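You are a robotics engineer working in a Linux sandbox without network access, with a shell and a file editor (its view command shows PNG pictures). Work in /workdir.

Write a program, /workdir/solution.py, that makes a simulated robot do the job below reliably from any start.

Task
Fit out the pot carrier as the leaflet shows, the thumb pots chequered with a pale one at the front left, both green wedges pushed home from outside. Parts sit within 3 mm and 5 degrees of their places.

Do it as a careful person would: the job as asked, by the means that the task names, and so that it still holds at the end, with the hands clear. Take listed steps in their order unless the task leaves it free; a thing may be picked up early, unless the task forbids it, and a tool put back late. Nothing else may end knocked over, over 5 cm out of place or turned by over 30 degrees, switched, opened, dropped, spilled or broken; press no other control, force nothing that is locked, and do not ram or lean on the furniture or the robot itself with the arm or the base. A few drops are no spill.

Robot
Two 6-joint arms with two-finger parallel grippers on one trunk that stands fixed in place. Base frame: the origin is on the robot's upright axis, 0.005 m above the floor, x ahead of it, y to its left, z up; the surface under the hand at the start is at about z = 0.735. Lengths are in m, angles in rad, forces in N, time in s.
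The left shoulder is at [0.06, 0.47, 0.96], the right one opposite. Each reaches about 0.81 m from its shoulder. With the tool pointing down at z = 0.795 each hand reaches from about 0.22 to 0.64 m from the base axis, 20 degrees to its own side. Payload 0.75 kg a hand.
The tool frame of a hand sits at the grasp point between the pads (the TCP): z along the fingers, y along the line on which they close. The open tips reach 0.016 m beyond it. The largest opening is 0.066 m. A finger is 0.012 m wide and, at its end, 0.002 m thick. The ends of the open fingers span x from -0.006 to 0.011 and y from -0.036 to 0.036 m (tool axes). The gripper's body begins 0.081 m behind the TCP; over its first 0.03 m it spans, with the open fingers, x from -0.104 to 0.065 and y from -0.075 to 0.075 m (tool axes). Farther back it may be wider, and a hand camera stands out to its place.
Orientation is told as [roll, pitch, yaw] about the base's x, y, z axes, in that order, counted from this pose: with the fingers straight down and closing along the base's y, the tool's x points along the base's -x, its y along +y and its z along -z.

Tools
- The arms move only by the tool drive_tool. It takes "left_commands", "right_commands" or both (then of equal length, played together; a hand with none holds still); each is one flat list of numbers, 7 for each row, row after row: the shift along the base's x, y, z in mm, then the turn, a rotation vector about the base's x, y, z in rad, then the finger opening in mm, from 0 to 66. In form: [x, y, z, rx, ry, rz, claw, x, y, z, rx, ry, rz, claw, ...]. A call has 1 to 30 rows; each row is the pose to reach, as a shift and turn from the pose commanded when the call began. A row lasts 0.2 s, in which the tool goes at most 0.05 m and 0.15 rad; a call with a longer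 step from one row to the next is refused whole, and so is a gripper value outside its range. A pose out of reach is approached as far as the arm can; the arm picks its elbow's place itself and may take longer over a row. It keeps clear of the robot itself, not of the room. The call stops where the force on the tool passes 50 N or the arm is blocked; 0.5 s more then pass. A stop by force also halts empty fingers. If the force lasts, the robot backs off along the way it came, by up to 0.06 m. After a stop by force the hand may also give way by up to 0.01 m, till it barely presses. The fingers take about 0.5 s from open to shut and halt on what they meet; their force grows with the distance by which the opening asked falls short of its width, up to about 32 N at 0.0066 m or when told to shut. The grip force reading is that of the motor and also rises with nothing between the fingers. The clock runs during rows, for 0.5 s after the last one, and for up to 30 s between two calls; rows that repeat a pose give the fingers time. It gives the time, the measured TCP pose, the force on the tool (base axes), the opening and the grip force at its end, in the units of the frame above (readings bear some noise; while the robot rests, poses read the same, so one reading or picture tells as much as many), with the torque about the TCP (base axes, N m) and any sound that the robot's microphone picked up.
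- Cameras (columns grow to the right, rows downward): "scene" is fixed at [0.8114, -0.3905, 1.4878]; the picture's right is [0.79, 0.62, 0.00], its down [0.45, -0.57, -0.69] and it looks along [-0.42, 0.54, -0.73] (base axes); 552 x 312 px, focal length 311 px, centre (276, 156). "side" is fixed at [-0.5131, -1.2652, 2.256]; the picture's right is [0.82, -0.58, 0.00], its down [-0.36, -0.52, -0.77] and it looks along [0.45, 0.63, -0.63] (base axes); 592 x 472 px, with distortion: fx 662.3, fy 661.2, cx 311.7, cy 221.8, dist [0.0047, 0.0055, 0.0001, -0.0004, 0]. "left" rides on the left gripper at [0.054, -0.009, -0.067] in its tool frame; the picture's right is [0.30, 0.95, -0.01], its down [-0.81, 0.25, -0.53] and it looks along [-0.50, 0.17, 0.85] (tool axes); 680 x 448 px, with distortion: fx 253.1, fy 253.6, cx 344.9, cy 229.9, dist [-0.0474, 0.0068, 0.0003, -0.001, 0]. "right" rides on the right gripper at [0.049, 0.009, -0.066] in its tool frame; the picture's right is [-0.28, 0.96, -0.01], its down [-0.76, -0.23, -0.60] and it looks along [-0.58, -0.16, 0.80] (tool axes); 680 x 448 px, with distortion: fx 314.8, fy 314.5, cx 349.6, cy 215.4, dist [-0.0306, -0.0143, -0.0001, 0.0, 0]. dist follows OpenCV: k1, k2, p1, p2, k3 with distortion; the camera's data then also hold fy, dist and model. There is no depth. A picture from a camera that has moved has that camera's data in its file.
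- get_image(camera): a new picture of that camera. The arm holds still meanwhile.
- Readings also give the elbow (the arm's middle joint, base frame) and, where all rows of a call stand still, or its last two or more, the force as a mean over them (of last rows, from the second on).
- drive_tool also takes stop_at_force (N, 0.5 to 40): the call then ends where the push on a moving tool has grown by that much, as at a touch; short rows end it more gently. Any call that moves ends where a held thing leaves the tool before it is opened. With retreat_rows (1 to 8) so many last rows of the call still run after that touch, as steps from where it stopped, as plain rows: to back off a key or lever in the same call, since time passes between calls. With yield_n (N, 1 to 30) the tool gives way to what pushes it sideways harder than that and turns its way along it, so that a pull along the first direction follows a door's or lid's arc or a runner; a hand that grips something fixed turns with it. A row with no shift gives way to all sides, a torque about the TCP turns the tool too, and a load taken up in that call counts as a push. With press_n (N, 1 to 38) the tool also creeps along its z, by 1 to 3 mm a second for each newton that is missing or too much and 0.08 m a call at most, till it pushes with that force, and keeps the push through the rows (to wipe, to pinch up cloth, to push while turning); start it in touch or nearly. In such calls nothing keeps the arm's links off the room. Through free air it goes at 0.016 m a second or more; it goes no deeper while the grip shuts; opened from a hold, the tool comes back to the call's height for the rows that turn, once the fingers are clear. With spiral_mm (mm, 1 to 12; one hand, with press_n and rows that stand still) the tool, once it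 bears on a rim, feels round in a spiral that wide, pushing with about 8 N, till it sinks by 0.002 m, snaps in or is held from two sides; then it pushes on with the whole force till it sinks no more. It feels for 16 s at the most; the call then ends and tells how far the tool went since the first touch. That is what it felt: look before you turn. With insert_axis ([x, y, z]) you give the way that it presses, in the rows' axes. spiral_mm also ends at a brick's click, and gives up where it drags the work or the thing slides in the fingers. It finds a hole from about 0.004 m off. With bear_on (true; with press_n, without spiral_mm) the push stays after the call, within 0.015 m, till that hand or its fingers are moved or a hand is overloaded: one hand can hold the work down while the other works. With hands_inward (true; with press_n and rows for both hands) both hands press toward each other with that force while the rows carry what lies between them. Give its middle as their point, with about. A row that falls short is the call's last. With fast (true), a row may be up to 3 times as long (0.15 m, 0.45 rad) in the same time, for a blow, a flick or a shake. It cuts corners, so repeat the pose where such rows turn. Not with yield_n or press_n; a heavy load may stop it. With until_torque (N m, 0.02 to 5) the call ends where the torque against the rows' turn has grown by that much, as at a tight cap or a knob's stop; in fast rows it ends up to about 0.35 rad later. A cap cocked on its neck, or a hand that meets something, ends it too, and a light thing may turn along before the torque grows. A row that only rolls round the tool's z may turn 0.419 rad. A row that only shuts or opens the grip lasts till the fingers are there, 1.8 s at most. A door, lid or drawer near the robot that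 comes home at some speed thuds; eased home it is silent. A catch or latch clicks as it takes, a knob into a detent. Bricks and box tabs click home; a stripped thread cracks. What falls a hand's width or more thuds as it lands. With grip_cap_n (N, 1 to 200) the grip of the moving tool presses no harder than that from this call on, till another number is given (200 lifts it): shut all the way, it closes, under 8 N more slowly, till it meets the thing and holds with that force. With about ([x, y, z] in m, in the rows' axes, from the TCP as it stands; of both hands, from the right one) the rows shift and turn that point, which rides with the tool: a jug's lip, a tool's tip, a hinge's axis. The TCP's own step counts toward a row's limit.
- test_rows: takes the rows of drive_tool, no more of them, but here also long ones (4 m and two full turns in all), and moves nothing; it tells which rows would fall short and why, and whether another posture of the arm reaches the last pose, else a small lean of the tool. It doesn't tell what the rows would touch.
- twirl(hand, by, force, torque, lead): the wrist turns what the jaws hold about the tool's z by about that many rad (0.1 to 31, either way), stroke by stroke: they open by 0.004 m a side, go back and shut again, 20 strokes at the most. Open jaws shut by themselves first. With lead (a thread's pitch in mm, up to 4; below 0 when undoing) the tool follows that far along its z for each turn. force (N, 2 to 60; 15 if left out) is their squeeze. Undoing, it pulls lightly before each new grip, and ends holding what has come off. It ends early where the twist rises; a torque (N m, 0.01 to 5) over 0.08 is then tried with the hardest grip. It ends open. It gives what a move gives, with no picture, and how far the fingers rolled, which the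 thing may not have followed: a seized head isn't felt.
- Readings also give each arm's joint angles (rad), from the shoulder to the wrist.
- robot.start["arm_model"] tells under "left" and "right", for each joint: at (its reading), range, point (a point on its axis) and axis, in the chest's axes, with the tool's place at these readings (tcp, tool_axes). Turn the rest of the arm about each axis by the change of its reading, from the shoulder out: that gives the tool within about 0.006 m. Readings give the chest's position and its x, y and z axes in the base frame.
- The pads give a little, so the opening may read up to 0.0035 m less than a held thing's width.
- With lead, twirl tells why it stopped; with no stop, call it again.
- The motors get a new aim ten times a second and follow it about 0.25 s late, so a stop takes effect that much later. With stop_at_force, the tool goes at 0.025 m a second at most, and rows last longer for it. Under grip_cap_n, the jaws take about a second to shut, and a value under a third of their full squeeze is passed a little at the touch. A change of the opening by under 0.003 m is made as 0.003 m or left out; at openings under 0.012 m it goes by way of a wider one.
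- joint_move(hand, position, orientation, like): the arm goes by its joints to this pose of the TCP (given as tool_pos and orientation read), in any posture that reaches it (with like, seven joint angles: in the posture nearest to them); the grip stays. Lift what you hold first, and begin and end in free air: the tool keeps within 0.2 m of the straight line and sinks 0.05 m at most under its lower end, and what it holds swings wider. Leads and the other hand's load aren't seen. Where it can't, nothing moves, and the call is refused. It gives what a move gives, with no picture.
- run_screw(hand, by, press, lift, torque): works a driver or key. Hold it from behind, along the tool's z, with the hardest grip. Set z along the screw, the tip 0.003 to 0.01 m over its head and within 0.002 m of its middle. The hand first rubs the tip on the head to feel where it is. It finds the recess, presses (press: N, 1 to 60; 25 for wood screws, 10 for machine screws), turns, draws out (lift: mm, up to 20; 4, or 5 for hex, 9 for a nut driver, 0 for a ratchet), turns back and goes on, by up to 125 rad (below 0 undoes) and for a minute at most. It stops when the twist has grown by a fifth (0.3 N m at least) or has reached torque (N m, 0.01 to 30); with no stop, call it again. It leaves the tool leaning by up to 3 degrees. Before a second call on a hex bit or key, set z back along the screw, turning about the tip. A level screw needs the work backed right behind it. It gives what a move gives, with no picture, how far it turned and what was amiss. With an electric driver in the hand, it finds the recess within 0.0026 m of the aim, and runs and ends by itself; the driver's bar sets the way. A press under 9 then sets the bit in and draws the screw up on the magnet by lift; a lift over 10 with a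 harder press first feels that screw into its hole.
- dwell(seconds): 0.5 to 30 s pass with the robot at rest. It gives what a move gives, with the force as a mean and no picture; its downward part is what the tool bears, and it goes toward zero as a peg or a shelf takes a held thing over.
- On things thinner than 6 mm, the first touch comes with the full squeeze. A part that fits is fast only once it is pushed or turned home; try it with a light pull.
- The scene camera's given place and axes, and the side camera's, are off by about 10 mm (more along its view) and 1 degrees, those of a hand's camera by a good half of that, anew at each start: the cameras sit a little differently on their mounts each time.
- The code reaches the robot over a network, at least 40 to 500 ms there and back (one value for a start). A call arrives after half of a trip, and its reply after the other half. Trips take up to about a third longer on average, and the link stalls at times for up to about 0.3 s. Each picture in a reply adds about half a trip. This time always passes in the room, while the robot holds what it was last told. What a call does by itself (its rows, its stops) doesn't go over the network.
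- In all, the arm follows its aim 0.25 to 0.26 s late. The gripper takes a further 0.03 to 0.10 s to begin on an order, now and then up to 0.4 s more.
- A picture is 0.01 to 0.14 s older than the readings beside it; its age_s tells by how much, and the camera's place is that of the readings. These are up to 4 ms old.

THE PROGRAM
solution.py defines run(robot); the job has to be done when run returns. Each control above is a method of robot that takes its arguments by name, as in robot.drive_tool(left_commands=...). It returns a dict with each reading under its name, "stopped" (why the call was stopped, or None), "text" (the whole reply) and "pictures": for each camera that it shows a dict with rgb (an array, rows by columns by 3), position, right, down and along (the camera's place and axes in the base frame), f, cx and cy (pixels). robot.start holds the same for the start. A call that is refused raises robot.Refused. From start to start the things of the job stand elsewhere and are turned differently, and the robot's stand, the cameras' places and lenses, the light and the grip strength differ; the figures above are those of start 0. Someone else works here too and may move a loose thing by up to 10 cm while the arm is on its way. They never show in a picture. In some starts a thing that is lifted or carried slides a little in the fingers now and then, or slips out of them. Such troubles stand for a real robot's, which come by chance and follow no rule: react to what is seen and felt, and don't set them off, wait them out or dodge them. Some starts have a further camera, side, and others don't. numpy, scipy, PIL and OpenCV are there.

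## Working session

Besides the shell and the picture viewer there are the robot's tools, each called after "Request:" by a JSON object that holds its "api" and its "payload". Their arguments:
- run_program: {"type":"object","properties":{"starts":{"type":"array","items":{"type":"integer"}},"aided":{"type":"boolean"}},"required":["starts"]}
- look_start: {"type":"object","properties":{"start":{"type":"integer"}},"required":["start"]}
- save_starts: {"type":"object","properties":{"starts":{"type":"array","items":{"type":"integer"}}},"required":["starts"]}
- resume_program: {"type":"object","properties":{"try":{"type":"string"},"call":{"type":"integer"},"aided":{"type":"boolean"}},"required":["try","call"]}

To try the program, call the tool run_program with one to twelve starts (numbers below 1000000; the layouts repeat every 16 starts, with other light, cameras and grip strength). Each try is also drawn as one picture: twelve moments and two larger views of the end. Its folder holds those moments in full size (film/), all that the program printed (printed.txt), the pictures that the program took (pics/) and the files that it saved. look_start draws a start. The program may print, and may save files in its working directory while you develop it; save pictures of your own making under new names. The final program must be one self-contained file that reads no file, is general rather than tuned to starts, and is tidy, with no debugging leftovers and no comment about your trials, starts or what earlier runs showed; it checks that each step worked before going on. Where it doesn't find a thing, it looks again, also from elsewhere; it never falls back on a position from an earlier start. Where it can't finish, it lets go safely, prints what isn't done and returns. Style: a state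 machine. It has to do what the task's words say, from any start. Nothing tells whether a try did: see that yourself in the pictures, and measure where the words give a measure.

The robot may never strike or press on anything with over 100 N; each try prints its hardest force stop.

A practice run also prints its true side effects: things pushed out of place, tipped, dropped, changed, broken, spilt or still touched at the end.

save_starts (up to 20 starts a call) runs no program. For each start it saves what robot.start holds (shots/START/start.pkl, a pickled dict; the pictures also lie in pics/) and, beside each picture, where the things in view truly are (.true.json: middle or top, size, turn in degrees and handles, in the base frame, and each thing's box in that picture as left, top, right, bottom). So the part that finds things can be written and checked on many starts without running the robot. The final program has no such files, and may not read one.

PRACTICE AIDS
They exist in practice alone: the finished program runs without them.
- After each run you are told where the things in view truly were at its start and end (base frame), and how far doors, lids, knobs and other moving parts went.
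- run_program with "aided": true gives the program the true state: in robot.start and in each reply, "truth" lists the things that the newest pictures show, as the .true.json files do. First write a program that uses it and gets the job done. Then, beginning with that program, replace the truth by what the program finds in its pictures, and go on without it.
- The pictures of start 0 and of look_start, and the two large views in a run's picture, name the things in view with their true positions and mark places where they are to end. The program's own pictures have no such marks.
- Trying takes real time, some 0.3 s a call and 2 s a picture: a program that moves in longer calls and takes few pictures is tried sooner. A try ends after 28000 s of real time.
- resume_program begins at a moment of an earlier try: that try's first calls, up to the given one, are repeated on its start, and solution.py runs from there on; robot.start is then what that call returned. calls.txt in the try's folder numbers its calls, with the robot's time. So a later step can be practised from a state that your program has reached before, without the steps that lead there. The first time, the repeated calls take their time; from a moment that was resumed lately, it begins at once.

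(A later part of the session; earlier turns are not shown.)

```bash
cd /workdir && cat env.sh && ls -la . src dev && wc -l src/* dev/*.py
```

```text
export OMP_NUM_THREADS=1 OPENBLAS_NUM_THREADS=1
.:
total 52
drwxr-xr-x  9 agent agent 4096 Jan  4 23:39 .
drwxr-xr-x 22 root  root  4096 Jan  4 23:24 ..
drwxr-xr-x  2 agent agent 4096 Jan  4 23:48 dev
-rw-r--r--  1 agent agent   48 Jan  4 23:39 env.sh
drwxr-xr-x  2 agent agent 4096 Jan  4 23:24 pics
drwxr-xr-x  5 agent agent 4096 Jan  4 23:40 runs
drwxr-xr-x 22 agent agent 4096 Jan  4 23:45 shots
-rw-r--r--  1 agent agent 5409 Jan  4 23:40 solution.py
drwxr-xr-x  2 agent agent 4096 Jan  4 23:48 src
drwxr-xr-x  3 agent agent 4096 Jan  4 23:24 start0
drwxr-xr-x  2 agent agent 4096 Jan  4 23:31 v

dev:
total 172
drwxr-xr-x 2 agent agent  4096 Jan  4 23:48 .
drwxr-xr-x 9 agent agent  4096 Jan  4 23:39 ..
-rw-r--r-- 1 agent agent  8798 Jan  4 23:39 T3.pkl
-rw-r--r-- 1 agent agent   256 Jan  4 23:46 Xl.npy
-rw-r--r-- 1 agent agent   680 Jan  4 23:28 alltruth.py
-rw-r--r-- 1 agent agent 25513 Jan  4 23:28 alltruth.txt
-rw-r--r-- 1 agent agent  3553 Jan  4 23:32 base0.py
-rw-r--r-- 1 agent agent   322 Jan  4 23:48 build.py
-rw-r--r-- 1 agent agent  1359 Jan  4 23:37 car1.py
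-rw-r--r-- 1 agent agent  1079 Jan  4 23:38 car2.py
-rw-r--r-- 1 agent agent   954 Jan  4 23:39 car3.py
-rw-r--r-- 1 agent agent  1143 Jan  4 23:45 fing1.py
-rw-r--r-- 1 agent agent  1158 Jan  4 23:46 fing2.py
-rw-r--r-- 1 agent agent  2249 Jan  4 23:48 fing3.py
-rw-r--r-- 1 agent agent   829 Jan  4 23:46 grip1.py
-rw-r--r-- 1 agent agent  1637 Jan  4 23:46 grip2.py
-rw-r--r-- 1 agent agent  1836 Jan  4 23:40 kin1.py
-rw-r--r-- 1 agent agent   607 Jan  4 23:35 ld.py
-rw-r--r-- 1 agent agent 35299 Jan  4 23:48 lib.py
-rw-r--r-- 1 agent agent  5526 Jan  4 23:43 mfit.py
-rw-r--r-- 1 agent agent   530 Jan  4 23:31 mont.py
-rw-r--r-- 1 agent agent  2231 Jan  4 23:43 parts1.py
-rw-r--r-- 1 agent agent  2300 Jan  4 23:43 pot1.py
-rw-r--r-- 1 agent agent  1117 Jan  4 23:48 t_fing.py
-rw-r--r-- 1 agent agent   575 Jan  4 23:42 v4.py
-rw-r--r-- 1 agent agent   224 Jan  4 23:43 xr.npy

src:
total 52
drwxr-xr-x 2 agent agent  4096 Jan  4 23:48 .
drwxr-xr-x 9 agent agent  4096 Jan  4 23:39 ..
-rw-r--r-- 1 agent agent  6878 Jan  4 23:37 a_geom.py
-rw-r--r-- 1 agent agent  5764 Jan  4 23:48 b_parts.py
-rw-r--r-- 1 agent agent 12638 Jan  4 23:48 c_vision.py
-rw-r--r-- 1 agent agent 10019 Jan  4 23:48 d_world.py
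   203 src/a_geom.py
   148 src/b_parts.py
   244 src/c_vision.py
   238 src/d_world.py
    10 dev/alltruth.py
    64 dev/base0.py
     6 dev/build.py
    19 dev/car1.py
    17 dev/car2.py
    15 dev/car3.py
    22 dev/fing1.py
    20 dev/fing2.py
    31 dev/fing3.py
    12 dev/grip1.py
    24 dev/grip2.py
    30 dev/kin1.py
    14 dev/ld.py
   833 dev/lib.py
    89 dev/mfit.py
    12 dev/mont.py
    34 dev/parts1.py
    34 dev/pot1.py
    16 dev/t_fing.py
     9 dev/v4.py
  2144 total
```

```bash
cd /workdir && cat src/a_geom.py src/b_parts.py
```

```text
"""Fits out the pot carrier: dividers, sign, thumb pots, handle and wedges.

Every part has a solid model. The hand cameras fit the edges of these models to
their pictures, which tells where the parts are and where the hands truly are.
A state machine takes the leaflet's steps in order and checks each by sight.
Lengths are in m, except in the drawings of the parts, which are in mm.
"""
import itertools

import cv2
import numpy as np
from scipy import ndimage
from scipy.optimize import least_squares
from scipy.spatial import ConvexHull
from scipy.spatial.transform import Rotation

MM = 0.001
DEG = np.pi / 180
HANDS = ("left", "right")
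UP = np.array([0.0, 0.0, 1.0])


# ---------------------------------------------------------------- geometry

def rot_x(a):
    c, s = np.cos(a), np.sin(a)
    return np.array([[1.0, 0, 0], [0, c, -s], [0, s, c]])


def rot_y(a):
    c, s = np.cos(a), np.sin(a)
    return np.array([[c, 0, s], [0, 1.0, 0], [-s, 0, c]])


def rot_z(a):
    c, s = np.cos(a), np.sin(a)
    return np.array([[c, -s, 0], [s, c, 0], [0, 0, 1.0]])


def rot_exp(v):
    return cv2.Rodrigues(np.asarray(v, float))[0]


def rot_log(rot):
    v = np.array([rot[2, 1] - rot[1, 2], rot[0, 2] - rot[2, 0], rot[1, 0] - rot[0, 1]]) / 2
    s, c = np.linalg.norm(v), (np.trace(rot) - 1) / 2
    if c < -0.99:
        return Rotation.from_matrix(rot).as_rotvec()
    return v if s < 1e-9 else v * np.arctan2(s, c) / s


def pose(place=(0, 0, 0), rot=None):
    out = np.eye(4)
    out[:3, 3] = place
    if rot is not None:
        out[:3, :3] = rot
    return out


def flat_pose(x, y, z, yaw):
    return pose((x, y, z), rot_z(yaw))


def inv(a):
    return pose(-a[:3, :3].T @ a[:3, 3], a[:3, :3].T)


def apply(a, points):
    return np.asarray(points) @ a[:3, :3].T + a[:3, 3]


def shifted(a, by):
    return pose(a[:3, 3] + by, a[:3, :3])


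def nudged(a, step):
    """The pose after a shift and a turn, both in its own axes."""
    return a @ pose(step[:3], rot_exp(step[3:]))


def offset(a, b):
    """The shift and turn, in a's axes, that lead from a to b."""
    d = inv(a) @ b
    return np.r_[d[:3, 3], rot_log(d[:3, :3])]


def between(a, b, share):
    return nudged(a, offset(a, b) * share)


def yaw_of(a):
    return np.arctan2(a[1, 0], a[0, 0])


def tilt_of(a):
    return np.arccos(np.clip(a[2, 2], -1, 1))


def wrap(angle, period=2 * np.pi):
    return (angle + period / 2) % period - period / 2


def unit(v):
    v = np.asarray(v, float)
    return v / (np.linalg.norm(v, axis=-1, keepdims=True) + 1e-12)


def skew(v):
    return np.array([[0, -v[2], v[1]], [v[2], 0, -v[0]], [-v[1], v[0], 0.0]])


def adjoint(a):
    """Carries a small step made in a's own axes over to the outer axes."""
    out = np.zeros((6, 6))
    out[:3, :3] = out[3:, 3:] = a[:3, :3]
    out[:3, 3:] = skew(a[:3, 3]) @ a[:3, :3]
    return out


class Solid:
    """A union of convex pieces, with points along the edges that it shows."""

    def __init__(self, pieces, spacing=1.0):
        self.pieces = [np.asarray(p, float) * MM for p in pieces]
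        self.corners = np.concatenate(self.pieces)
        self.low, self.high = self.corners.min(0), self.corners.max(0)
        self.middle = (self.low + self.high) / 2
        self.radius = np.linalg.norm(self.corners - self.middle, axis=1).max()
        faces = [self._faces(p) for p in self.pieces]
        most = max(len(f) for f in faces)
        self.planes = np.array([np.r_[f, np.repeat(f[:1], most - len(f), 0)] for f in faces])
        self._trace_edges(faces, spacing * MM)

    @staticmethod
    def _faces(corners):
        kept = []
        for plane in ConvexHull(corners).equations:
            if not any(plane[:3] @ other[:3] > 0.99999 for other in kept):
                kept.append(plane)
        return np.array(kept)

    def _trace_edges(self, faces, spacing):
        ends, shares, ranks, first = [], [], [], 0
        for corners, planes in zip(self.pieces, faces):
            on = np.abs(corners @ planes[:, :3].T + planes[:, 3]) < 2e-5
            for i, j in itertools.combinations(range(len(corners)), 2):
                length = np.linalg.norm(corners[i] - corners[j])
                if (on[i] & on[j]).sum() >= 2 and length > 1e-4:
                    n = max(1, int(round(length / spacing)))
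                    ends += [(first + i, first + j)] * n
                    shares += list((np.arange(n) + 0.5) / n)
                    ranks += list(((np.arange(n) - n // 2) * 0.618034 + 0.3 / n) % 1)
            first += len(corners)
        ends, shares = np.array(ends), np.array(shares)[:, None]
        a, b = self.corners[ends[:, 0]], self.corners[ends[:, 1]]
        points, along = a + (b - a) * shares, unit(b - a)
        u = unit(np.cross(along, [0.53, 0.37, 0.76]))
        v = np.cross(along, u)
        ring = np.array([np.cos(t) * u + np.sin(t) * v for t in np.arange(24) * np.pi / 12])
        filled = np.array([self.depth(points + r * 0.15 * MM) > -1e-8 for r in ring])
        count = filled.sum(0)
        keep = (count != 12) & (count < 22)
        self.points, self.along = points[keep], along[keep]
        self.outward = unit((ring * ~filled[..., None]).sum(0))[keep]
        self.rank, self.hollow = np.array(ranks)[keep], count[keep] > 12
        self.ends, self.shares = ends[keep], shares[keep]

    def depth(self, points):
        """How deep each point lies in the solid; below zero outside."""
        flat = self.planes.reshape(-1, 4)
        d = (flat[:, :3] @ points.T + flat[:, 3:]).reshape(*self.planes.shape[:2], -1)
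        return -d.max(1).min(0)

    def hit(self, eye, points, grown=0.0):
        """The share of the way from the eye to each point at which it enters the solid."""
        out = np.full(len(points), np.inf)
        rays, to_middle = points - eye, self.middle - eye
        reach = self.radius + 3 * grown
        near = to_middle @ to_middle - (unit(rays) @ to_middle) ** 2 < reach ** 2
        if near.any():
            flat = self.planes.reshape(-1, 4).astype(np.float32)
            shape = (*self.planes.shape[:2], -1)
            start = (flat[:, :3] @ eye + flat[:, 3] - grown).astype(np.float32).reshape(shape)
            slope = (flat[:, :3] @ rays[near].T.astype(np.float32)).reshape(shape)
            slope[slope == 0] = 1e-12
            t = -start / slope
            enter = np.where(slope < 0, t, 0).max(1)
            leave = np.where(slope > 0, t, np.inf).min(1)
            out[near] = np.where((enter < leave) & (leave > 0), enter, np.inf).min(0)
        return out


def box(x0, x1, y0, y1, z0, z1):
    return list(itertools.product((x0, x1), (y0, y1), (z0, z1)))


def layer(x0, x1, y0, y1, z):
    return list(itertools.product((x0, x1), (y0, y1), (z,)))


def mirrored(pieces, axis):
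    sign = np.where(np.arange(3) == axis, -1, 1)
    return list(pieces) + [np.asarray(p) * sign for p in pieces]


# ---------------------------------------------------------------- drawings of the parts (mm)

PITCH = 62.0
FLOOR = 7.8
RIM = 39.3
POST_IN, POST_OUT = 129.5, 139.3
SHOULDER_TOP, TENON_TOP = 124.8, 156.5
HANDLE_THICK = 11.8
DIVIDER_HIGH = 29.5
POT_RIM = 62.6
WEDGE_NECK = -5.8


def carrier_solid():
    """x runs along the carrier, and the sign's holder is on the front, at -y."""
    quarter = [
        box(0, POST_IN, 62.1, 67.4, FLOOR, RIM),
        box(124.1, POST_IN, 0, 62.1, FLOOR, RIM),
        box(4.75, PITCH - 4.75, 58.2, 62.1, FLOOR, RIM),
        box(PITCH + 4.75, 124.1, 58.2, 62.1, FLOOR, RIM),
        box(120.2, 124.1, 4.75, 58.2, FLOOR, RIM),
        box(POST_IN, POST_OUT, 4.7, 10, 136.4, 147.3),
    ]
    end = [
        box(POST_IN, POST_OUT, -15.8, 15.8, 0, SHOULDER_TOP),
        box(POST_IN, POST_OUT, -10, 10, SHOULDER_TOP, 136.4),
        box(POST_IN, POST_OUT, -10, 10, 147.3, 154.4) + layer(131.4, 137.4, -8, 8, TENON_TOP),
        box(30.9, 39, -73.1, -67.4, 0, RIM),
        box(25.1, 39, -76.9, -73.1, 0, RIM),
    ]
    bottom = box(-POST_IN, POST_IN, -67.4, 67.4, 0, FLOOR)
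    return Solid([bottom] + mirrored(mirrored(quarter, 1) + end, 0))


def long_divider_solid():
    teeth = [box(4.75, PITCH - 4.75, -3.9, 3.9, 14.3, DIVIDER_HIGH),
             box(PITCH + 4.75, 123.2, -3.9, 3.9, 14.3, DIVIDER_HIGH)]
    return Solid([box(-123.2, 123.2, -3.9, 3.9, 0, 14.3)] + mirrored(teeth, 0), 0.7)


def short_divider_solid():
    feet = mirrored([box(4.75, 61.2, -3.9, 3.9, 0, 15.3)], 0)
    return Solid([box(-61.2, 61.2, -3.9, 3.9, 15.3, DIVIDER_HIGH)] + feet, 0.7)


def pot_solid():
    """A tapered square tube with horns and feet; its keyholes look along x."""
    def half(z):
        return 15.3 + 0.086 * z, 16.3 + 0.086 * z

    def end_wall(z, corner=None):
        a, b = half(z)
        return layer(a - 3.5, a, -b if corner is None else b - corner, b, z)

    def side_wall(z, corner=None):
        a, b = half(z)
        return layer(3.5 - a if corner is None else a - corner, a - 3.5, b - 3.5, b, z)

    corner = [end_wall(POT_RIM, 6.7) + end_wall(68.6, 3.0), end_wall(0, 3.0) + end_wall(5, 7.4),
              side_wall(POT_RIM, 10.3) + side_wall(68.6, 5.5),
              side_wall(0, 4.5) + side_wall(5, 7.3)]
    return Solid(mirrored([end_wall(5) + end_wall(POT_RIM)], 0)
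                 + mirrored([side_wall(5) + side_wall(POT_RIM)], 1)
                 + mirrored(mirrored(corner, 0), 1))


def handle_solid():
    end = [box(140.4, 167.6, -16.9, 16.9, 0, HANDLE_THICK)]
    end += mirrored([box(128.4, 140.4, 10.75, 16.9, 0, HANDLE_THICK)], 1)
    return Solid([box(-128.4, 128.4, -16.9, 16.9, 0, HANDLE_THICK)] + mirrored(end, 0))


def wedge_solid():
    """The point is at +x."""
    point = list(itertools.product((21.3,), (-2.1, 2.1), (1.8, 7.0)))
    return Solid([box(-21.3, WEDGE_NECK, -9.8, 9.8, 0, 8.8),
                  box(WEDGE_NECK, 15.3, -3.95, 3.95, 0, 8.8) + point], 0.6)


FINGER_END = layer(-1.7, 8.4, -0.1, 0.3, 16.5) + layer(-16.1, 22.9, 4.0, 11.1, -26)
FINGER_ROOT = (layer(-16.1, 22.9, 4.0, 11.1, -26) + layer(-25, 32, 6, 20, -48)
               + layer(-25, 32, 6, 23, -62))


def finger_pair(pieces, gap):
    return mirrored([np.array(p) + (0, gap / MM / 2, 0) for p in pieces], 1)


SOLIDS = {
    "carrier": carrier_solid(),
    "long divider": long_divider_solid(),
    "short divider": short_divider_solid(),
    "sign": Solid([box(-30, 30, -1.95, 1.95, 0, 55.8)], 0.7),
    "pot": pot_solid(),
    "handle": handle_solid(),
    "wedge": wedge_solid(),
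}


# ---------------------------------------------------------------- arm kinematics

DOWN = np.diag([-1.0, 1.0, -1.0])
UPPER_ARM, UPPER_BEND = np.hypot(0.3, 0.06), np.arctan2(0.06, 0.3)
FOREARM, WRIST_TO_TOOL = 0.3, 0.1997


def read_pose(reply, hand):
    turn = Rotation.from_euler("xyz", reply[hand + "_orientation"]).as_matrix()
    return pose(reply[hand + "_tool_pos"], turn @ DOWN)


class Chain:
    """Waist, shoulder, elbow and a roll-pitch-roll wrist."""

    def __init__(self, start, hand):
        model = start["arm_model"][hand]
        self.shoulder = np.add(start["chest position"], model["point"][1])
        self.low, self.high = np.array(model["range"])[[0, 1, 3, 4, 5, 6]].T

    def links(self, q):
        """Each joint's axis and a point on it, and the tool's pose."""
        waist = rot_z(q[0])
        fore = waist @ rot_y(q[1] + q[2])
        rolled = fore @ rot_z(q[3])
        tool = rolled @ rot_y(q[4]) @ rot_z(q[5])
        elbow = self.shoulder + waist @ rot_y(q[1] + UPPER_BEND)[:, 2] * UPPER_ARM
        wrist = elbow + fore[:, 2] * FOREARM
        axes = np.array([UP, waist[:, 1], waist[:, 1], fore[:, 2], rolled[:, 1], tool[:, 2]])
        points = np.array([self.shoulder, self.shoulder, elbow, wrist, wrist, wrist])
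        return axes, points, pose(wrist + tool[:, 2] * WRIST_TO_TOOL, tool)

    def tool(self, q):
        return self.links(q)[2]

    def joints(self, tool):
        """The angles for a pose; for one out of reach, those of the stretched arm."""
        wrist = tool[:3, 3] - tool[:3, 2] * WRIST_TO_TOOL - self.shoulder
        cos_elbow = (wrist @ wrist - UPPER_ARM ** 2 - FOREARM ** 2) / (2 * UPPER_ARM * FOREARM)
        elbow = np.arccos(np.clip(cos_elbow, -1, 1))
        waist = np.arctan2(wrist[1], wrist[0])
        upper = (np.arctan2(np.hypot(*wrist[:2]), wrist[2])
                 - np.arctan2(FOREARM * np.sin(elbow), UPPER_ARM + FOREARM * np.cos(elbow)))
        m = (rot_z(waist) @ rot_y(upper + elbow)).T @ tool[:3, :3]
        return np.array([waist, upper - UPPER_BEND, elbow + UPPER_BEND,
                         np.arctan2(m[1, 2], m[0, 2]), np.arccos(np.clip(m[2, 2], -1, 1)),
                         np.arctan2(m[2, 1], -m[2, 0])])
```

```bash
cd /workdir && cat src/c_vision.py src/d_world.py
```

```text
# ---------------------------------------------------------------- pictures

BINS = 8


def oriented_edges(colour, cap=0.07):
    """For each of BINS directions, how strongly the colour changes that way and no other."""
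    logs = np.log(colour + 25)
    gx, gy = cv2.Sobel(logs, -1, 1, 0, scale=1 / 8), cv2.Sobel(logs, -1, 0, 1, scale=1 / 8)
    ones = np.ones((1, 3), np.float32)
    xx, xy, yy = (cv2.transform(p, ones) for p in (gx * gx, gx * gy, gy * gy))
    maps = []
    for angle in np.arange(BINS) * np.pi / BINS:
        c, s = float(np.cos(angle)), float(np.sin(angle))
        across = np.maximum(xx * (c * c) + xy * (2 * c * s) + yy * (s * s), 0)
        lead = np.sqrt(across) - 1.5 * np.sqrt(np.maximum(xx + yy - across, 0))
        maps.append(np.clip((lead - 0.015) / cap, 0, 1))
    return maps


def bin_of(normals):
    return np.round(np.arctan2(normals[..., 1], normals[..., 0]) / np.pi * BINS).astype(int) % BINS


class Picture:
    """One picture of a hand camera, with its lens and what in it has the table's colour."""

    def __init__(self, data, hand, table_hue=None):
        rgb = np.asarray(data["rgb"], np.float32)
        self.hand = hand
        self.size = np.array(rgb.shape[1::-1])
        self.focal = np.array([data["f"], data.get("fy", data["f"])])
        self.centre = np.array([data["cx"], data["cy"]]) - 0.5
        self.dist = np.array(data.get("dist", np.zeros(5)), float)
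        self.camera = self.blocked = None
        self.colour = cv2.GaussianBlur(rgb, (0, 0), 0.6)
        self.soft = cv2.GaussianBlur(rgb, (0, 0), 1.1)
        self.grain = 1.5 * np.median(np.abs(self.colour - self.soft)[::3, ::3]) + 0.1
        logs = np.log(self.soft + 8)
        self.red, self.yellow = logs[..., 0] - logs[..., 1], logs[..., 1] - logs[..., 2]
        self.table_hue = table_hue or self._table_hue()
        red, yellow, grey = self.table_hue
        cool = np.clip((0.72 - (self.red - red) / max(grey - red, 0.1)) / 0.25, 0, 1)
        green = np.clip((self.yellow - yellow - 0.17) / 0.1, 0, 1)
        lit = np.clip((self.soft[..., 1] - 15) / 15, 0, 1)
        self.table, self.green = cool * (1 - green) * lit, cool * green * lit
        self._edge_maps = {}

    def _table_hue(self):
        """The table's hue, as the least red in view, and the redness of plain grey."""
        level = self.soft[..., 1]
        lit = level > 40
        cool = lit & (self.red < np.percentile(self.red[lit], 10) + 0.09)
        red, yellow = float(np.median(self.red[cool])), float(np.median(self.yellow[cool]))
        plain = (level > 70) & (self.red > red + 0.1)
        plain &= self.yellow <= np.percentile(self.yellow[plain], 25) + 0.05
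        return red, yellow, float(np.median(self.red[plain]))

    def project(self, points):
        """Pixels of points that are given in the camera's axes."""
        z = np.maximum(points[..., 2], 1e-3)
        x, y = points[..., 0] / z, points[..., 1] / z
        rr = np.minimum(x * x + y * y, 3.5)
        k1, k2, p1, p2, k3 = (float(k) for k in self.dist)
        gain = 1 + rr * (k1 + rr * (k2 + rr * k3))
        bent = 2 * np.clip(p1 * y + p2 * x, -0.02, 0.02)
        return (np.stack([x * (gain + bent) + p2 * rr, y * (gain + bent) + p1 * rr], -1)
                * self.focal + self.centre)

    def pixels(self, world_points):
        return self.project(apply(inv(self.camera), world_points))

    def rays(self, pixels):
        """Directions in the camera's axes."""
        flat = ((np.reshape(pixels, (-1, 1, 2)) - self.centre) / self.focal).astype(float)
        flat = cv2.undistortPoints(flat, np.eye(3), self.dist)[:, 0]
        return np.c_[flat, np.ones(len(flat))]

    def inside(self, pixels, margin=4):
        return ((pixels > margin) & (pixels < self.size - 1 - margin)).all(-1)

    @staticmethod
    def sample(image, pixels):
        grid = np.asarray(pixels, np.float32)
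        flat = grid.ndim == 2
        out = cv2.remap(image, grid[None] if flat else grid, None, cv2.INTER_LINEAR,
                        borderMode=cv2.BORDER_REPLICATE)
        return out[0] if flat else out

    def edge_maps(self, blur):
        if 0 not in self._edge_maps:
            self._edge_maps[0] = oriented_edges(self.soft)
        if blur not in self._edge_maps:
            kernel = np.ones((2 * int(blur * 0.6) + 1,) * 2, np.uint8)
            self._edge_maps[blur] = np.array([cv2.GaussianBlur(cv2.dilate(m, kernel), (0, 0), blur)
                                              for m in self._edge_maps[0]])
        return self._edge_maps[blur]

    def steps_across(self, pixels, normals, reach):
        """Colour steps along each normal: their distances and how sure each is.

        The normals point out of the part, so a step with table behind it is not the part's.
        """
        at = np.arange(-reach - 2, reach + 1.01, 0.5)
        lines = pixels[:, None] + normals[:, None] * at[:, None]
        side = normals[:, None, ::-1] * (1, -1)
        colour = sum(self.sample(self.colour, lines + k * side) for k in (-1.3, 0, 1.3)) / 3
        slope = np.linalg.norm(colour[:, 2:] - colour[:, :-2], axis=2)
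        before, peak, after = slope[:, 2:-2], slope[:, 3:-1], slope[:, 4:]
        level = colour[:, 4:-2].mean(2) + 25
        sure = np.clip((peak - 2.2 * self.grain - 0.025 * level) / (0.13 * level), 0, 1)
        sure *= (peak >= before) & (peak > after)
        sure *= 1 - 0.9 * self.sample(self.table, lines[:, :-6])
        places = at[4:-2] + 0.25 * np.clip((before - after) / (before - 2 * peak + after - 1e-6),
                                           -1, 1)
        best = np.argsort(-sure, axis=1)[:, :4]
        return np.take_along_axis(places, best, 1), np.take_along_axis(sure, best, 1)


# ---------------------------------------------------------------- fitting a solid to a picture

class EdgeFit:
    """Fits one solid to one picture.

    A step has seven numbers: a shift and a turn in the solid's own axes, and a change of scale.
    """

    PIXEL_VARIANCE = 0.7 ** 2

    def __init__(self, picture, solid, seen_as, scale, screens=(), usable=None):
        self.picture, self.solid, self.seen_as, self.scale = picture, solid, seen_as, scale
        self.screens = screens
        self.usable = np.ones(len(solid.points), bool) if usable is None else usable
        self.step = np.zeros(7)
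        self.share = self.merit = 0.0
        self.chosen = self._visible(self.step)
        self.count = len(self.chosen)
        self.information, self.pull = np.zeros((7, 7)), np.zeros(7)

    def _placed(self, step, chosen):
        place, scale = nudged(self.seen_as, step[:6]), self.scale + step[6]
        points = apply(place, self.solid.points[chosen] * scale)
        pixels = self.picture.project(points)
        along = self.solid.along[chosen] @ place[:3, :3].T
        return place, scale, points, pixels, self.picture.project(points + along * MM) - pixels

    def _visible(self, step, most=420):
        solid, chosen = self.solid, np.flatnonzero(self.usable)
        place, scale, points, pixels, along = self._placed(step, chosen)
        density = solid.rank[chosen] / (np.linalg.norm(along, axis=1) + 1e-9)
        shown = self.picture.inside(pixels) & (points[:, 2] > 0.02) & (density < 0.45)
        if shown.sum() > 3 * most:
            shown &= density < np.sort(density[shown])[3 * most]
        chosen, points, density = chosen[shown], points[shown], density[shown]
        lifted = solid.points[chosen] + solid.outward[chosen] * 0.1 * MM
        free = solid.hit(inv(place)[:3, 3] / scale, lifted) > 1
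        for other, other_place, other_scale, grown in self.screens:
            back, rest = inv(other_place), np.flatnonzero(free)
            nearer = points[rest] - unit(points[rest]) * (1.5 * MM + 2 * grown)
            free[rest] = other.hit(back[:3, 3] / other_scale, apply(back, nearer) / other_scale,
                                   grown) > 1
        return chosen[free][np.argsort(density[free])[:most]]

    def _linearised(self, step, chosen):
        """Pixels, outward normals, and how far a step moves each pixel along its normal."""
        place, scale, points, pixels, along = self._placed(step, chosen)
        normals = unit(along[:, ::-1] * (-1, 1))
        moved = self.picture.project(points[:, None] + place[:3, :3].T * 1e-5) - pixels[:, None]
        slope = (moved * normals[:, None]).sum(2) / 1e-5
        sign = np.where((slope * self.solid.outward[chosen]).sum(1) < 0, -1, 1)[:, None]
        slope, own = slope * sign, self.solid.points[chosen]
        rows = np.c_[slope, np.cross(own * scale, slope), (slope * own).sum(1)]
        return pixels, normals * sign, rows

    def _rough_scores(self, steps, chosen, bins, blur):
        own = (self.solid.points[chosen] * (self.scale + steps[:, 6, None, None]))
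        turns = self.seen_as[:3, :3] @ Rotation.from_rotvec(steps[:, 3:6]).as_matrix()
        points = own @ turns.transpose(0, 2, 1) + apply(self.seen_as, steps[:, :3])[:, None]
        pixels = self.picture.project(points.astype(np.float32))
        at = np.clip(pixels + 0.5, 0, self.picture.size - 1).astype(int)
        return self.picture.edge_maps(blur)[bins, at[..., 1], at[..., 0]].mean(1)

    def _search(self, spread, rows, normals):
        """A few distinct steps within the spread at which edges line up roughly."""
        random = np.random.default_rng(0)
        chosen, bins = self.chosen[:110], bin_of(normals[:110])
        root = np.linalg.cholesky(spread)
        sizes, axes = np.linalg.svd(rows @ root / np.sqrt(len(rows)), full_matrices=False)[1:]
        root = root @ axes.T
        blurs = [b for b in (5, 2.5, 1.2) if b < sizes[0] * 0.7] or [1.2]
        number = int(np.clip(25 * np.prod(np.maximum(1, 1.5 * sizes / blurs[0])), 150, 4000))
        tries = random.normal(size=(number, 7)) * np.where(sizes > 0.4 * blurs[0], 1.3, 0.2)
        for blur in np.repeat(blurs, 2):
            scores = (self._rough_scores(tries @ root.T, chosen, bins, blur)
                      - 0.002 * (tries ** 2).sum(1))
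            tries, kept = tries[np.argsort(-scores)[:200]], []
            while len(tries) and len(kept) < 8:
                kept.append(tries[0])
                tries = tries[np.linalg.norm((tries - tries[0]) * sizes, axis=1) > 1.3 * blur]
            jolts = random.normal(size=(40, 1, 7)) * np.minimum(0.45 * blur / (sizes + 1e-9), 0.5)
            jolts[0] = 0
            tries = (np.array(kept) + jolts).reshape(-1, 7)
        return np.array(kept[:3]) @ root.T

    def _refined(self, step, stiffness, first_reach):
        chosen = self._visible(step) if step.any() else self.chosen
        if len(chosen) < 12:
            return None
        for reach, widths in ((first_reach, (first_reach / 2, first_reach / 3, 1.0)),
                              (2.5, (0.9, 0.7, 0.7))):
            pixels, normals, rows = self._linearised(step, chosen)
            places, sure = self.picture.steps_across(pixels, normals, reach)
            change, each = np.zeros(7), np.arange(len(rows))
            for width in widths:
                misses = places - (rows @ change)[:, None]
                weights = sure / (1 + (misses / width) ** 2) ** 2
                best = weights.argmax(1)
                weighted = rows.T * weights[each, best] / self.PIXEL_VARIANCE
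                information = weighted @ rows
                pull = weighted @ places[each, best]
                change = np.linalg.solve(information + stiffness, pull - stiffness @ step)
            pull = pull + information @ step
            step = step + change
        misses = places - (rows @ change)[:, None]
        share = (np.minimum(1, 4 * sure) * np.clip(2 - np.abs(misses) / 0.7, 0, 1)).max(1).mean()
        merit = share - step @ stiffness @ step / (60 + 2 * len(chosen))
        return merit, share, step, information, pull, len(chosen)

    def solve(self, spread):
        """Finds the best step, given the covariance of the steps that are to be expected."""
        if self.count < 12:
            return self
        spread = spread + np.eye(7) * 1e-11
        _, normals, rows = self._linearised(np.zeros(7), self.chosen)
        doubt = np.percentile(np.sqrt(((rows @ spread) * rows).sum(1)), 90)
        starts = [np.zeros(7)] + (list(self._search(spread, rows, normals)) if doubt > 1.6 else [])
        stiffness = np.linalg.inv(spread)
        found = [f for f in (self._refined(s, stiffness, 4.0) for s in starts) if f]
        if found:
            (self.merit, self.share, self.step, self.information, self.pull,
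             self.count) = max(found, key=lambda f: f[0])
        return self


# ---------------------------------------------------------------- what is known of the scene

def doubt(shift, turn):
    """Covariance of a pose from standard deviations in mm and degrees."""
    return np.diag(np.r_[np.ones(3) * shift * MM, np.ones(3) * turn * DEG] ** 2)


class Body:
    """A thing whose pose is kept relative to what it rests on or is held by."""

    def __init__(self, kind, parent, local, slots):
        self.kind, self.parent, self.local, self.slots = kind, parent, local, slots
        self.solid = SOLIDS.get(kind)
        self.share = None
        self.misses = 0
        self.shade = None

    @property
    def place(self):
        return self.local if self.parent is None else self.parent.place @ self.local

    def motion(self, size):
        """How the body moves in the base frame with each number of the filter's state."""
        out = np.zeros((6, size)) if self.parent is None else self.parent.motion(size)
        out[:, self.slots] += adjoint(self.place)
        return out

    def correct(self, change):
        self.local = nudged(self.local, change[self.slots])


class Hand:
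    """Where a hand truly is: its readings, put right by the errors found so far."""

    ERRORS = np.r_[0.015, 0.015, 0.015, 0.04, 0.04, 0.04, np.full(7, 0.008),
                   np.full(3, 0.001), 0.003, 0.003]
    DRIFT = doubt(0.7, 0.12)
    NOISE = doubt(0.2, 0.06)

    def __init__(self, start, name, scene):
        self.name, self.chain = name, Chain(start, name)
        self.gap = start[name + "_finger_gap"]
        self.read = read_pose(start, name)
        self.q = self.chain.joints(self.read)
        self.told_mount = inv(self.read) @ told_camera(start["pictures"][name])
        self.errors, self.drift, self.noise = np.zeros(len(self.ERRORS)), np.zeros(6), np.zeros(6)
        self.error_slots = scene.grow(np.diag(self.ERRORS ** 2))
        self.drift_slots, self.noise_slots = scene.grow(self.DRIFT), scene.grow(self.NOISE)
        self.camera = Body("camera", self, self.told_mount, scene.grow(doubt(4, 0.4)))
        self.table_hue = None
        self.place = self.true_pose(self.read)

    def _joint_errors(self, q):
        """What each error adds to each joint: an offset, and sag under the links' weight."""
        axes, _, tool = self.chain.links(q)
        upper, fore = np.sin(q[1] + UPPER_BEND), np.sin(q[1] + q[2])
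        hand = axes @ np.array([-tool[1, 2], tool[0, 2], 0])
        sag = np.zeros((6, 7))
        sag[1, :3], sag[2, 3:5] = (upper, fore, hand[1]), (fore, hand[2])
        sag[3, 5], sag[4, 6] = hand[3], hand[4]
        return np.c_[np.eye(6), sag]

    def true_pose(self, read):
        q, foot = self.chain.joints(read), pose(self.chain.shoulder)
        tool = self.chain.tool(q + self._joint_errors(q) @ self.errors[:13])
        return nudged(nudged(foot, np.r_[self.errors[13:], 0]) @ inv(foot) @ tool,
                      self.drift + self.noise)

    def reading_for(self, place):
        """What the arm reads when the tool truly is at this pose."""
        read = place
        for _ in range(4):
            read = read @ inv(self.true_pose(read)) @ place
        return read

    def motion(self, size):
        axes, points, _ = self.chain.links(self.q)
        screws = np.c_[np.cross(points, axes), axes].T
        out = np.zeros((6, size))
        out[:, self.error_slots] = np.c_[screws @ self._joint_errors(self.q),
                                         adjoint(pose(self.chain.shoulder))[:, :5]]
        out[:, self.drift_slots] = out[:, self.noise_slots] = adjoint(self.place)
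        return out

    def correct(self, change):
        self.errors = self.errors + change[self.error_slots]
        self.drift = self.drift + change[self.drift_slots]
        self.noise = self.noise + change[self.noise_slots]
        self.camera.correct(change)
        self.place = self.true_pose(self.read)


def told_camera(data):
    u, _, vt = np.linalg.svd(np.array([data["right"], data["down"], data["along"]]).T)
    return pose(data["position"], u @ vt)


FINGER = Solid([FINGER_END, FINGER_ROOT], 20)
MODEL_DOUBT = np.diag(np.r_[np.full(3, 0.1 * MM), np.full(3, 0.04 * DEG), 0.001] ** 2)


class Scene:
    """A Kalman filter over the parts' poses, their common scale and the arms' errors."""

    def __init__(self, start):
        self.spread = np.zeros((0, 0))
        self.scale, self.scale_slot = 0.965, self.grow(np.eye(1) * 0.03 ** 2)
        self.hands = {name: Hand(start, name, self) for name in HANDS}
        self.table = Body("table", None, pose((0, 0, 0.742)), self.grow(doubt((0, 0, 8), 0)))
        self.bodies = []
        self.spare_slots = []

    @property
    def table_z(self):
        return self.table.local[2, 3]

    def grow(self, spread):
        old, more = len(self.spread), len(spread)
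        self.spread = np.pad(self.spread, (0, more))
        self.spread[old:, old:] = spread
        return slice(old, old + more)

    def _fade(self, slots, keep, fresh):
        self.spread[slots] *= keep
        self.spread[:, slots] *= keep
        self.spread[slots, slots] += (1 - keep ** 2) * fresh

    def of_kind(self, kind):
        return [b for b in self.bodies if b.kind == kind]

    def add(self, kind, place, spread, parent=None):
        parent = parent or self.table
        slots = self.spare_slots.pop() if self.spare_slots else self.grow(spread)
        self._fade(slots, 0, spread)
        self.bodies.append(Body(kind, parent, inv(parent.place) @ place, slots))
        return self.bodies[-1]

    def remove(self, body):
        if body in self.bodies:
            self.bodies.remove(body)
            self.spare_slots.append(body.slots)

    def put(self, body, parent, place, spread):
        """The body now goes with this parent, at about this pose."""
        body.parent, body.local, body.misses = parent, inv(parent.place) @ place, 0
        self._fade(body.slots, 0, spread)

    def loosen(self, body, spread):
        self.spread[body.slots, body.slots] += spread

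    def set_reading(self, name, read):
        hand = self.hands[name]
        way = offset(hand.read, read)
        keep = np.exp(-np.linalg.norm(way[:3]) / 0.4 - np.linalg.norm(way[3:]) / 1.5)
        self._fade(hand.drift_slots, keep, hand.DRIFT)
        self._fade(hand.noise_slots, 0, hand.NOISE)
        hand.drift, hand.noise = hand.drift * keep, np.zeros(6)
        hand.read, hand.q = read, hand.chain.joints(read)
        hand.place = hand.true_pose(read)

    def _rows(self, body, other):
        """How the state moves the body, in its own axes, against the other."""
        size = len(self.spread)
        rows = np.zeros((7, size))
        rows[:6] = adjoint(inv(body.place)) @ (body.motion(size) - other.motion(size))
        rows[6, self.scale_slot] = body.kind in SOLIDS
        return rows

    def doubt_between(self, body, other):
        rows = self._rows(body, other)
        return rows @ self.spread @ rows.T

    def absorb(self, body, camera, fit):
        rows = self._rows(body, camera)
        shared = self.spread @ rows.T
        gain = shared @ np.linalg.inv(np.eye(7) + fit.information @ (rows @ shared + MODEL_DOUBT))
        change = gain @ fit.pull
        self.spread -= gain @ fit.information @ shared.T
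        self.spread = (self.spread + self.spread.T) / 2
        self.scale += change[self.scale_slot][0]
        for thing in [self.table, *self.hands.values(), *self.bodies]:
            thing.correct(change)

    def finger_screens(self, hand, grown):
        """The two fingers, as the solids that hide things from this hand's camera."""
        to_camera = inv(hand.camera.local)
        left = pose((0, hand.gap / 2, 0))
        right = flat_pose(6.8 * MM, -hand.gap / 2, 0, np.pi)
        return [(FINGER, to_camera @ side, 1.0, grown) for side in (left, right)]

    def edge_fit(self, picture, solid, place, skip=None):
        to_camera = inv(picture.camera)
        screens = [(b.solid, to_camera @ b.place, self.scale, 0.0)
                   for b in self.bodies if b is not skip]
        return EdgeFit(picture, solid, to_camera @ place, self.scale, picture.fingers + screens)

    def take_in(self, name, data):
        """Makes a Picture of a camera's data; these also tell where the arm reads itself."""
        hand = self.hands[name]
        self.set_reading(name, told_camera(data) @ inv(hand.told_mount))
        picture = Picture(data, name, hand.table_hue)
        picture.camera, picture.fingers = hand.camera.place, self.finger_screens(hand, 0.6 * MM)
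        return picture

    def see_fingers(self, picture):
        """Finds how the camera sits on its hand from the fingers in its picture."""
        hand = self.hands[picture.hand]
        solid = Solid(finger_pair([FINGER_END], hand.gap))
        fingers = self.add("fingers", hand.place, doubt(0.15, 0.15), hand)
        fit = EdgeFit(picture, solid, inv(hand.camera.local), 1.0,
                      usable=solid.points[:, 2] > solid.low[2] + 0.5 * MM)
        fit.solve(self.doubt_between(fingers, hand.camera))
        if fit.share > 0.45:
            self.absorb(fingers, hand.camera, fit)
        self.remove(fingers)
        picture.camera, picture.fingers = hand.camera.place, self.finger_screens(hand, 0.6 * MM)
        return fit

    def see(self, picture, body, more=None):
        """Fits a known body: True if it is there, False if not, None if it can't be told."""
        camera = self.hands[picture.hand].camera
        fit = self.edge_fit(picture, body.solid, body.place, body)
        body.share = None
        if fit.count < 25:
            return None
        spread = self.doubt_between(body, camera)
        if more is not None:
            spread[:6, :6] += more
        body.share, body.fit = fit.solve(spread).share, fit
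        if fit.share < 0.5 + 5 / fit.count:
            return False
        if more is not None:
            self.loosen(body, more)
        self.absorb(body, camera, fit)
        picture.camera = camera.place
        return True
```

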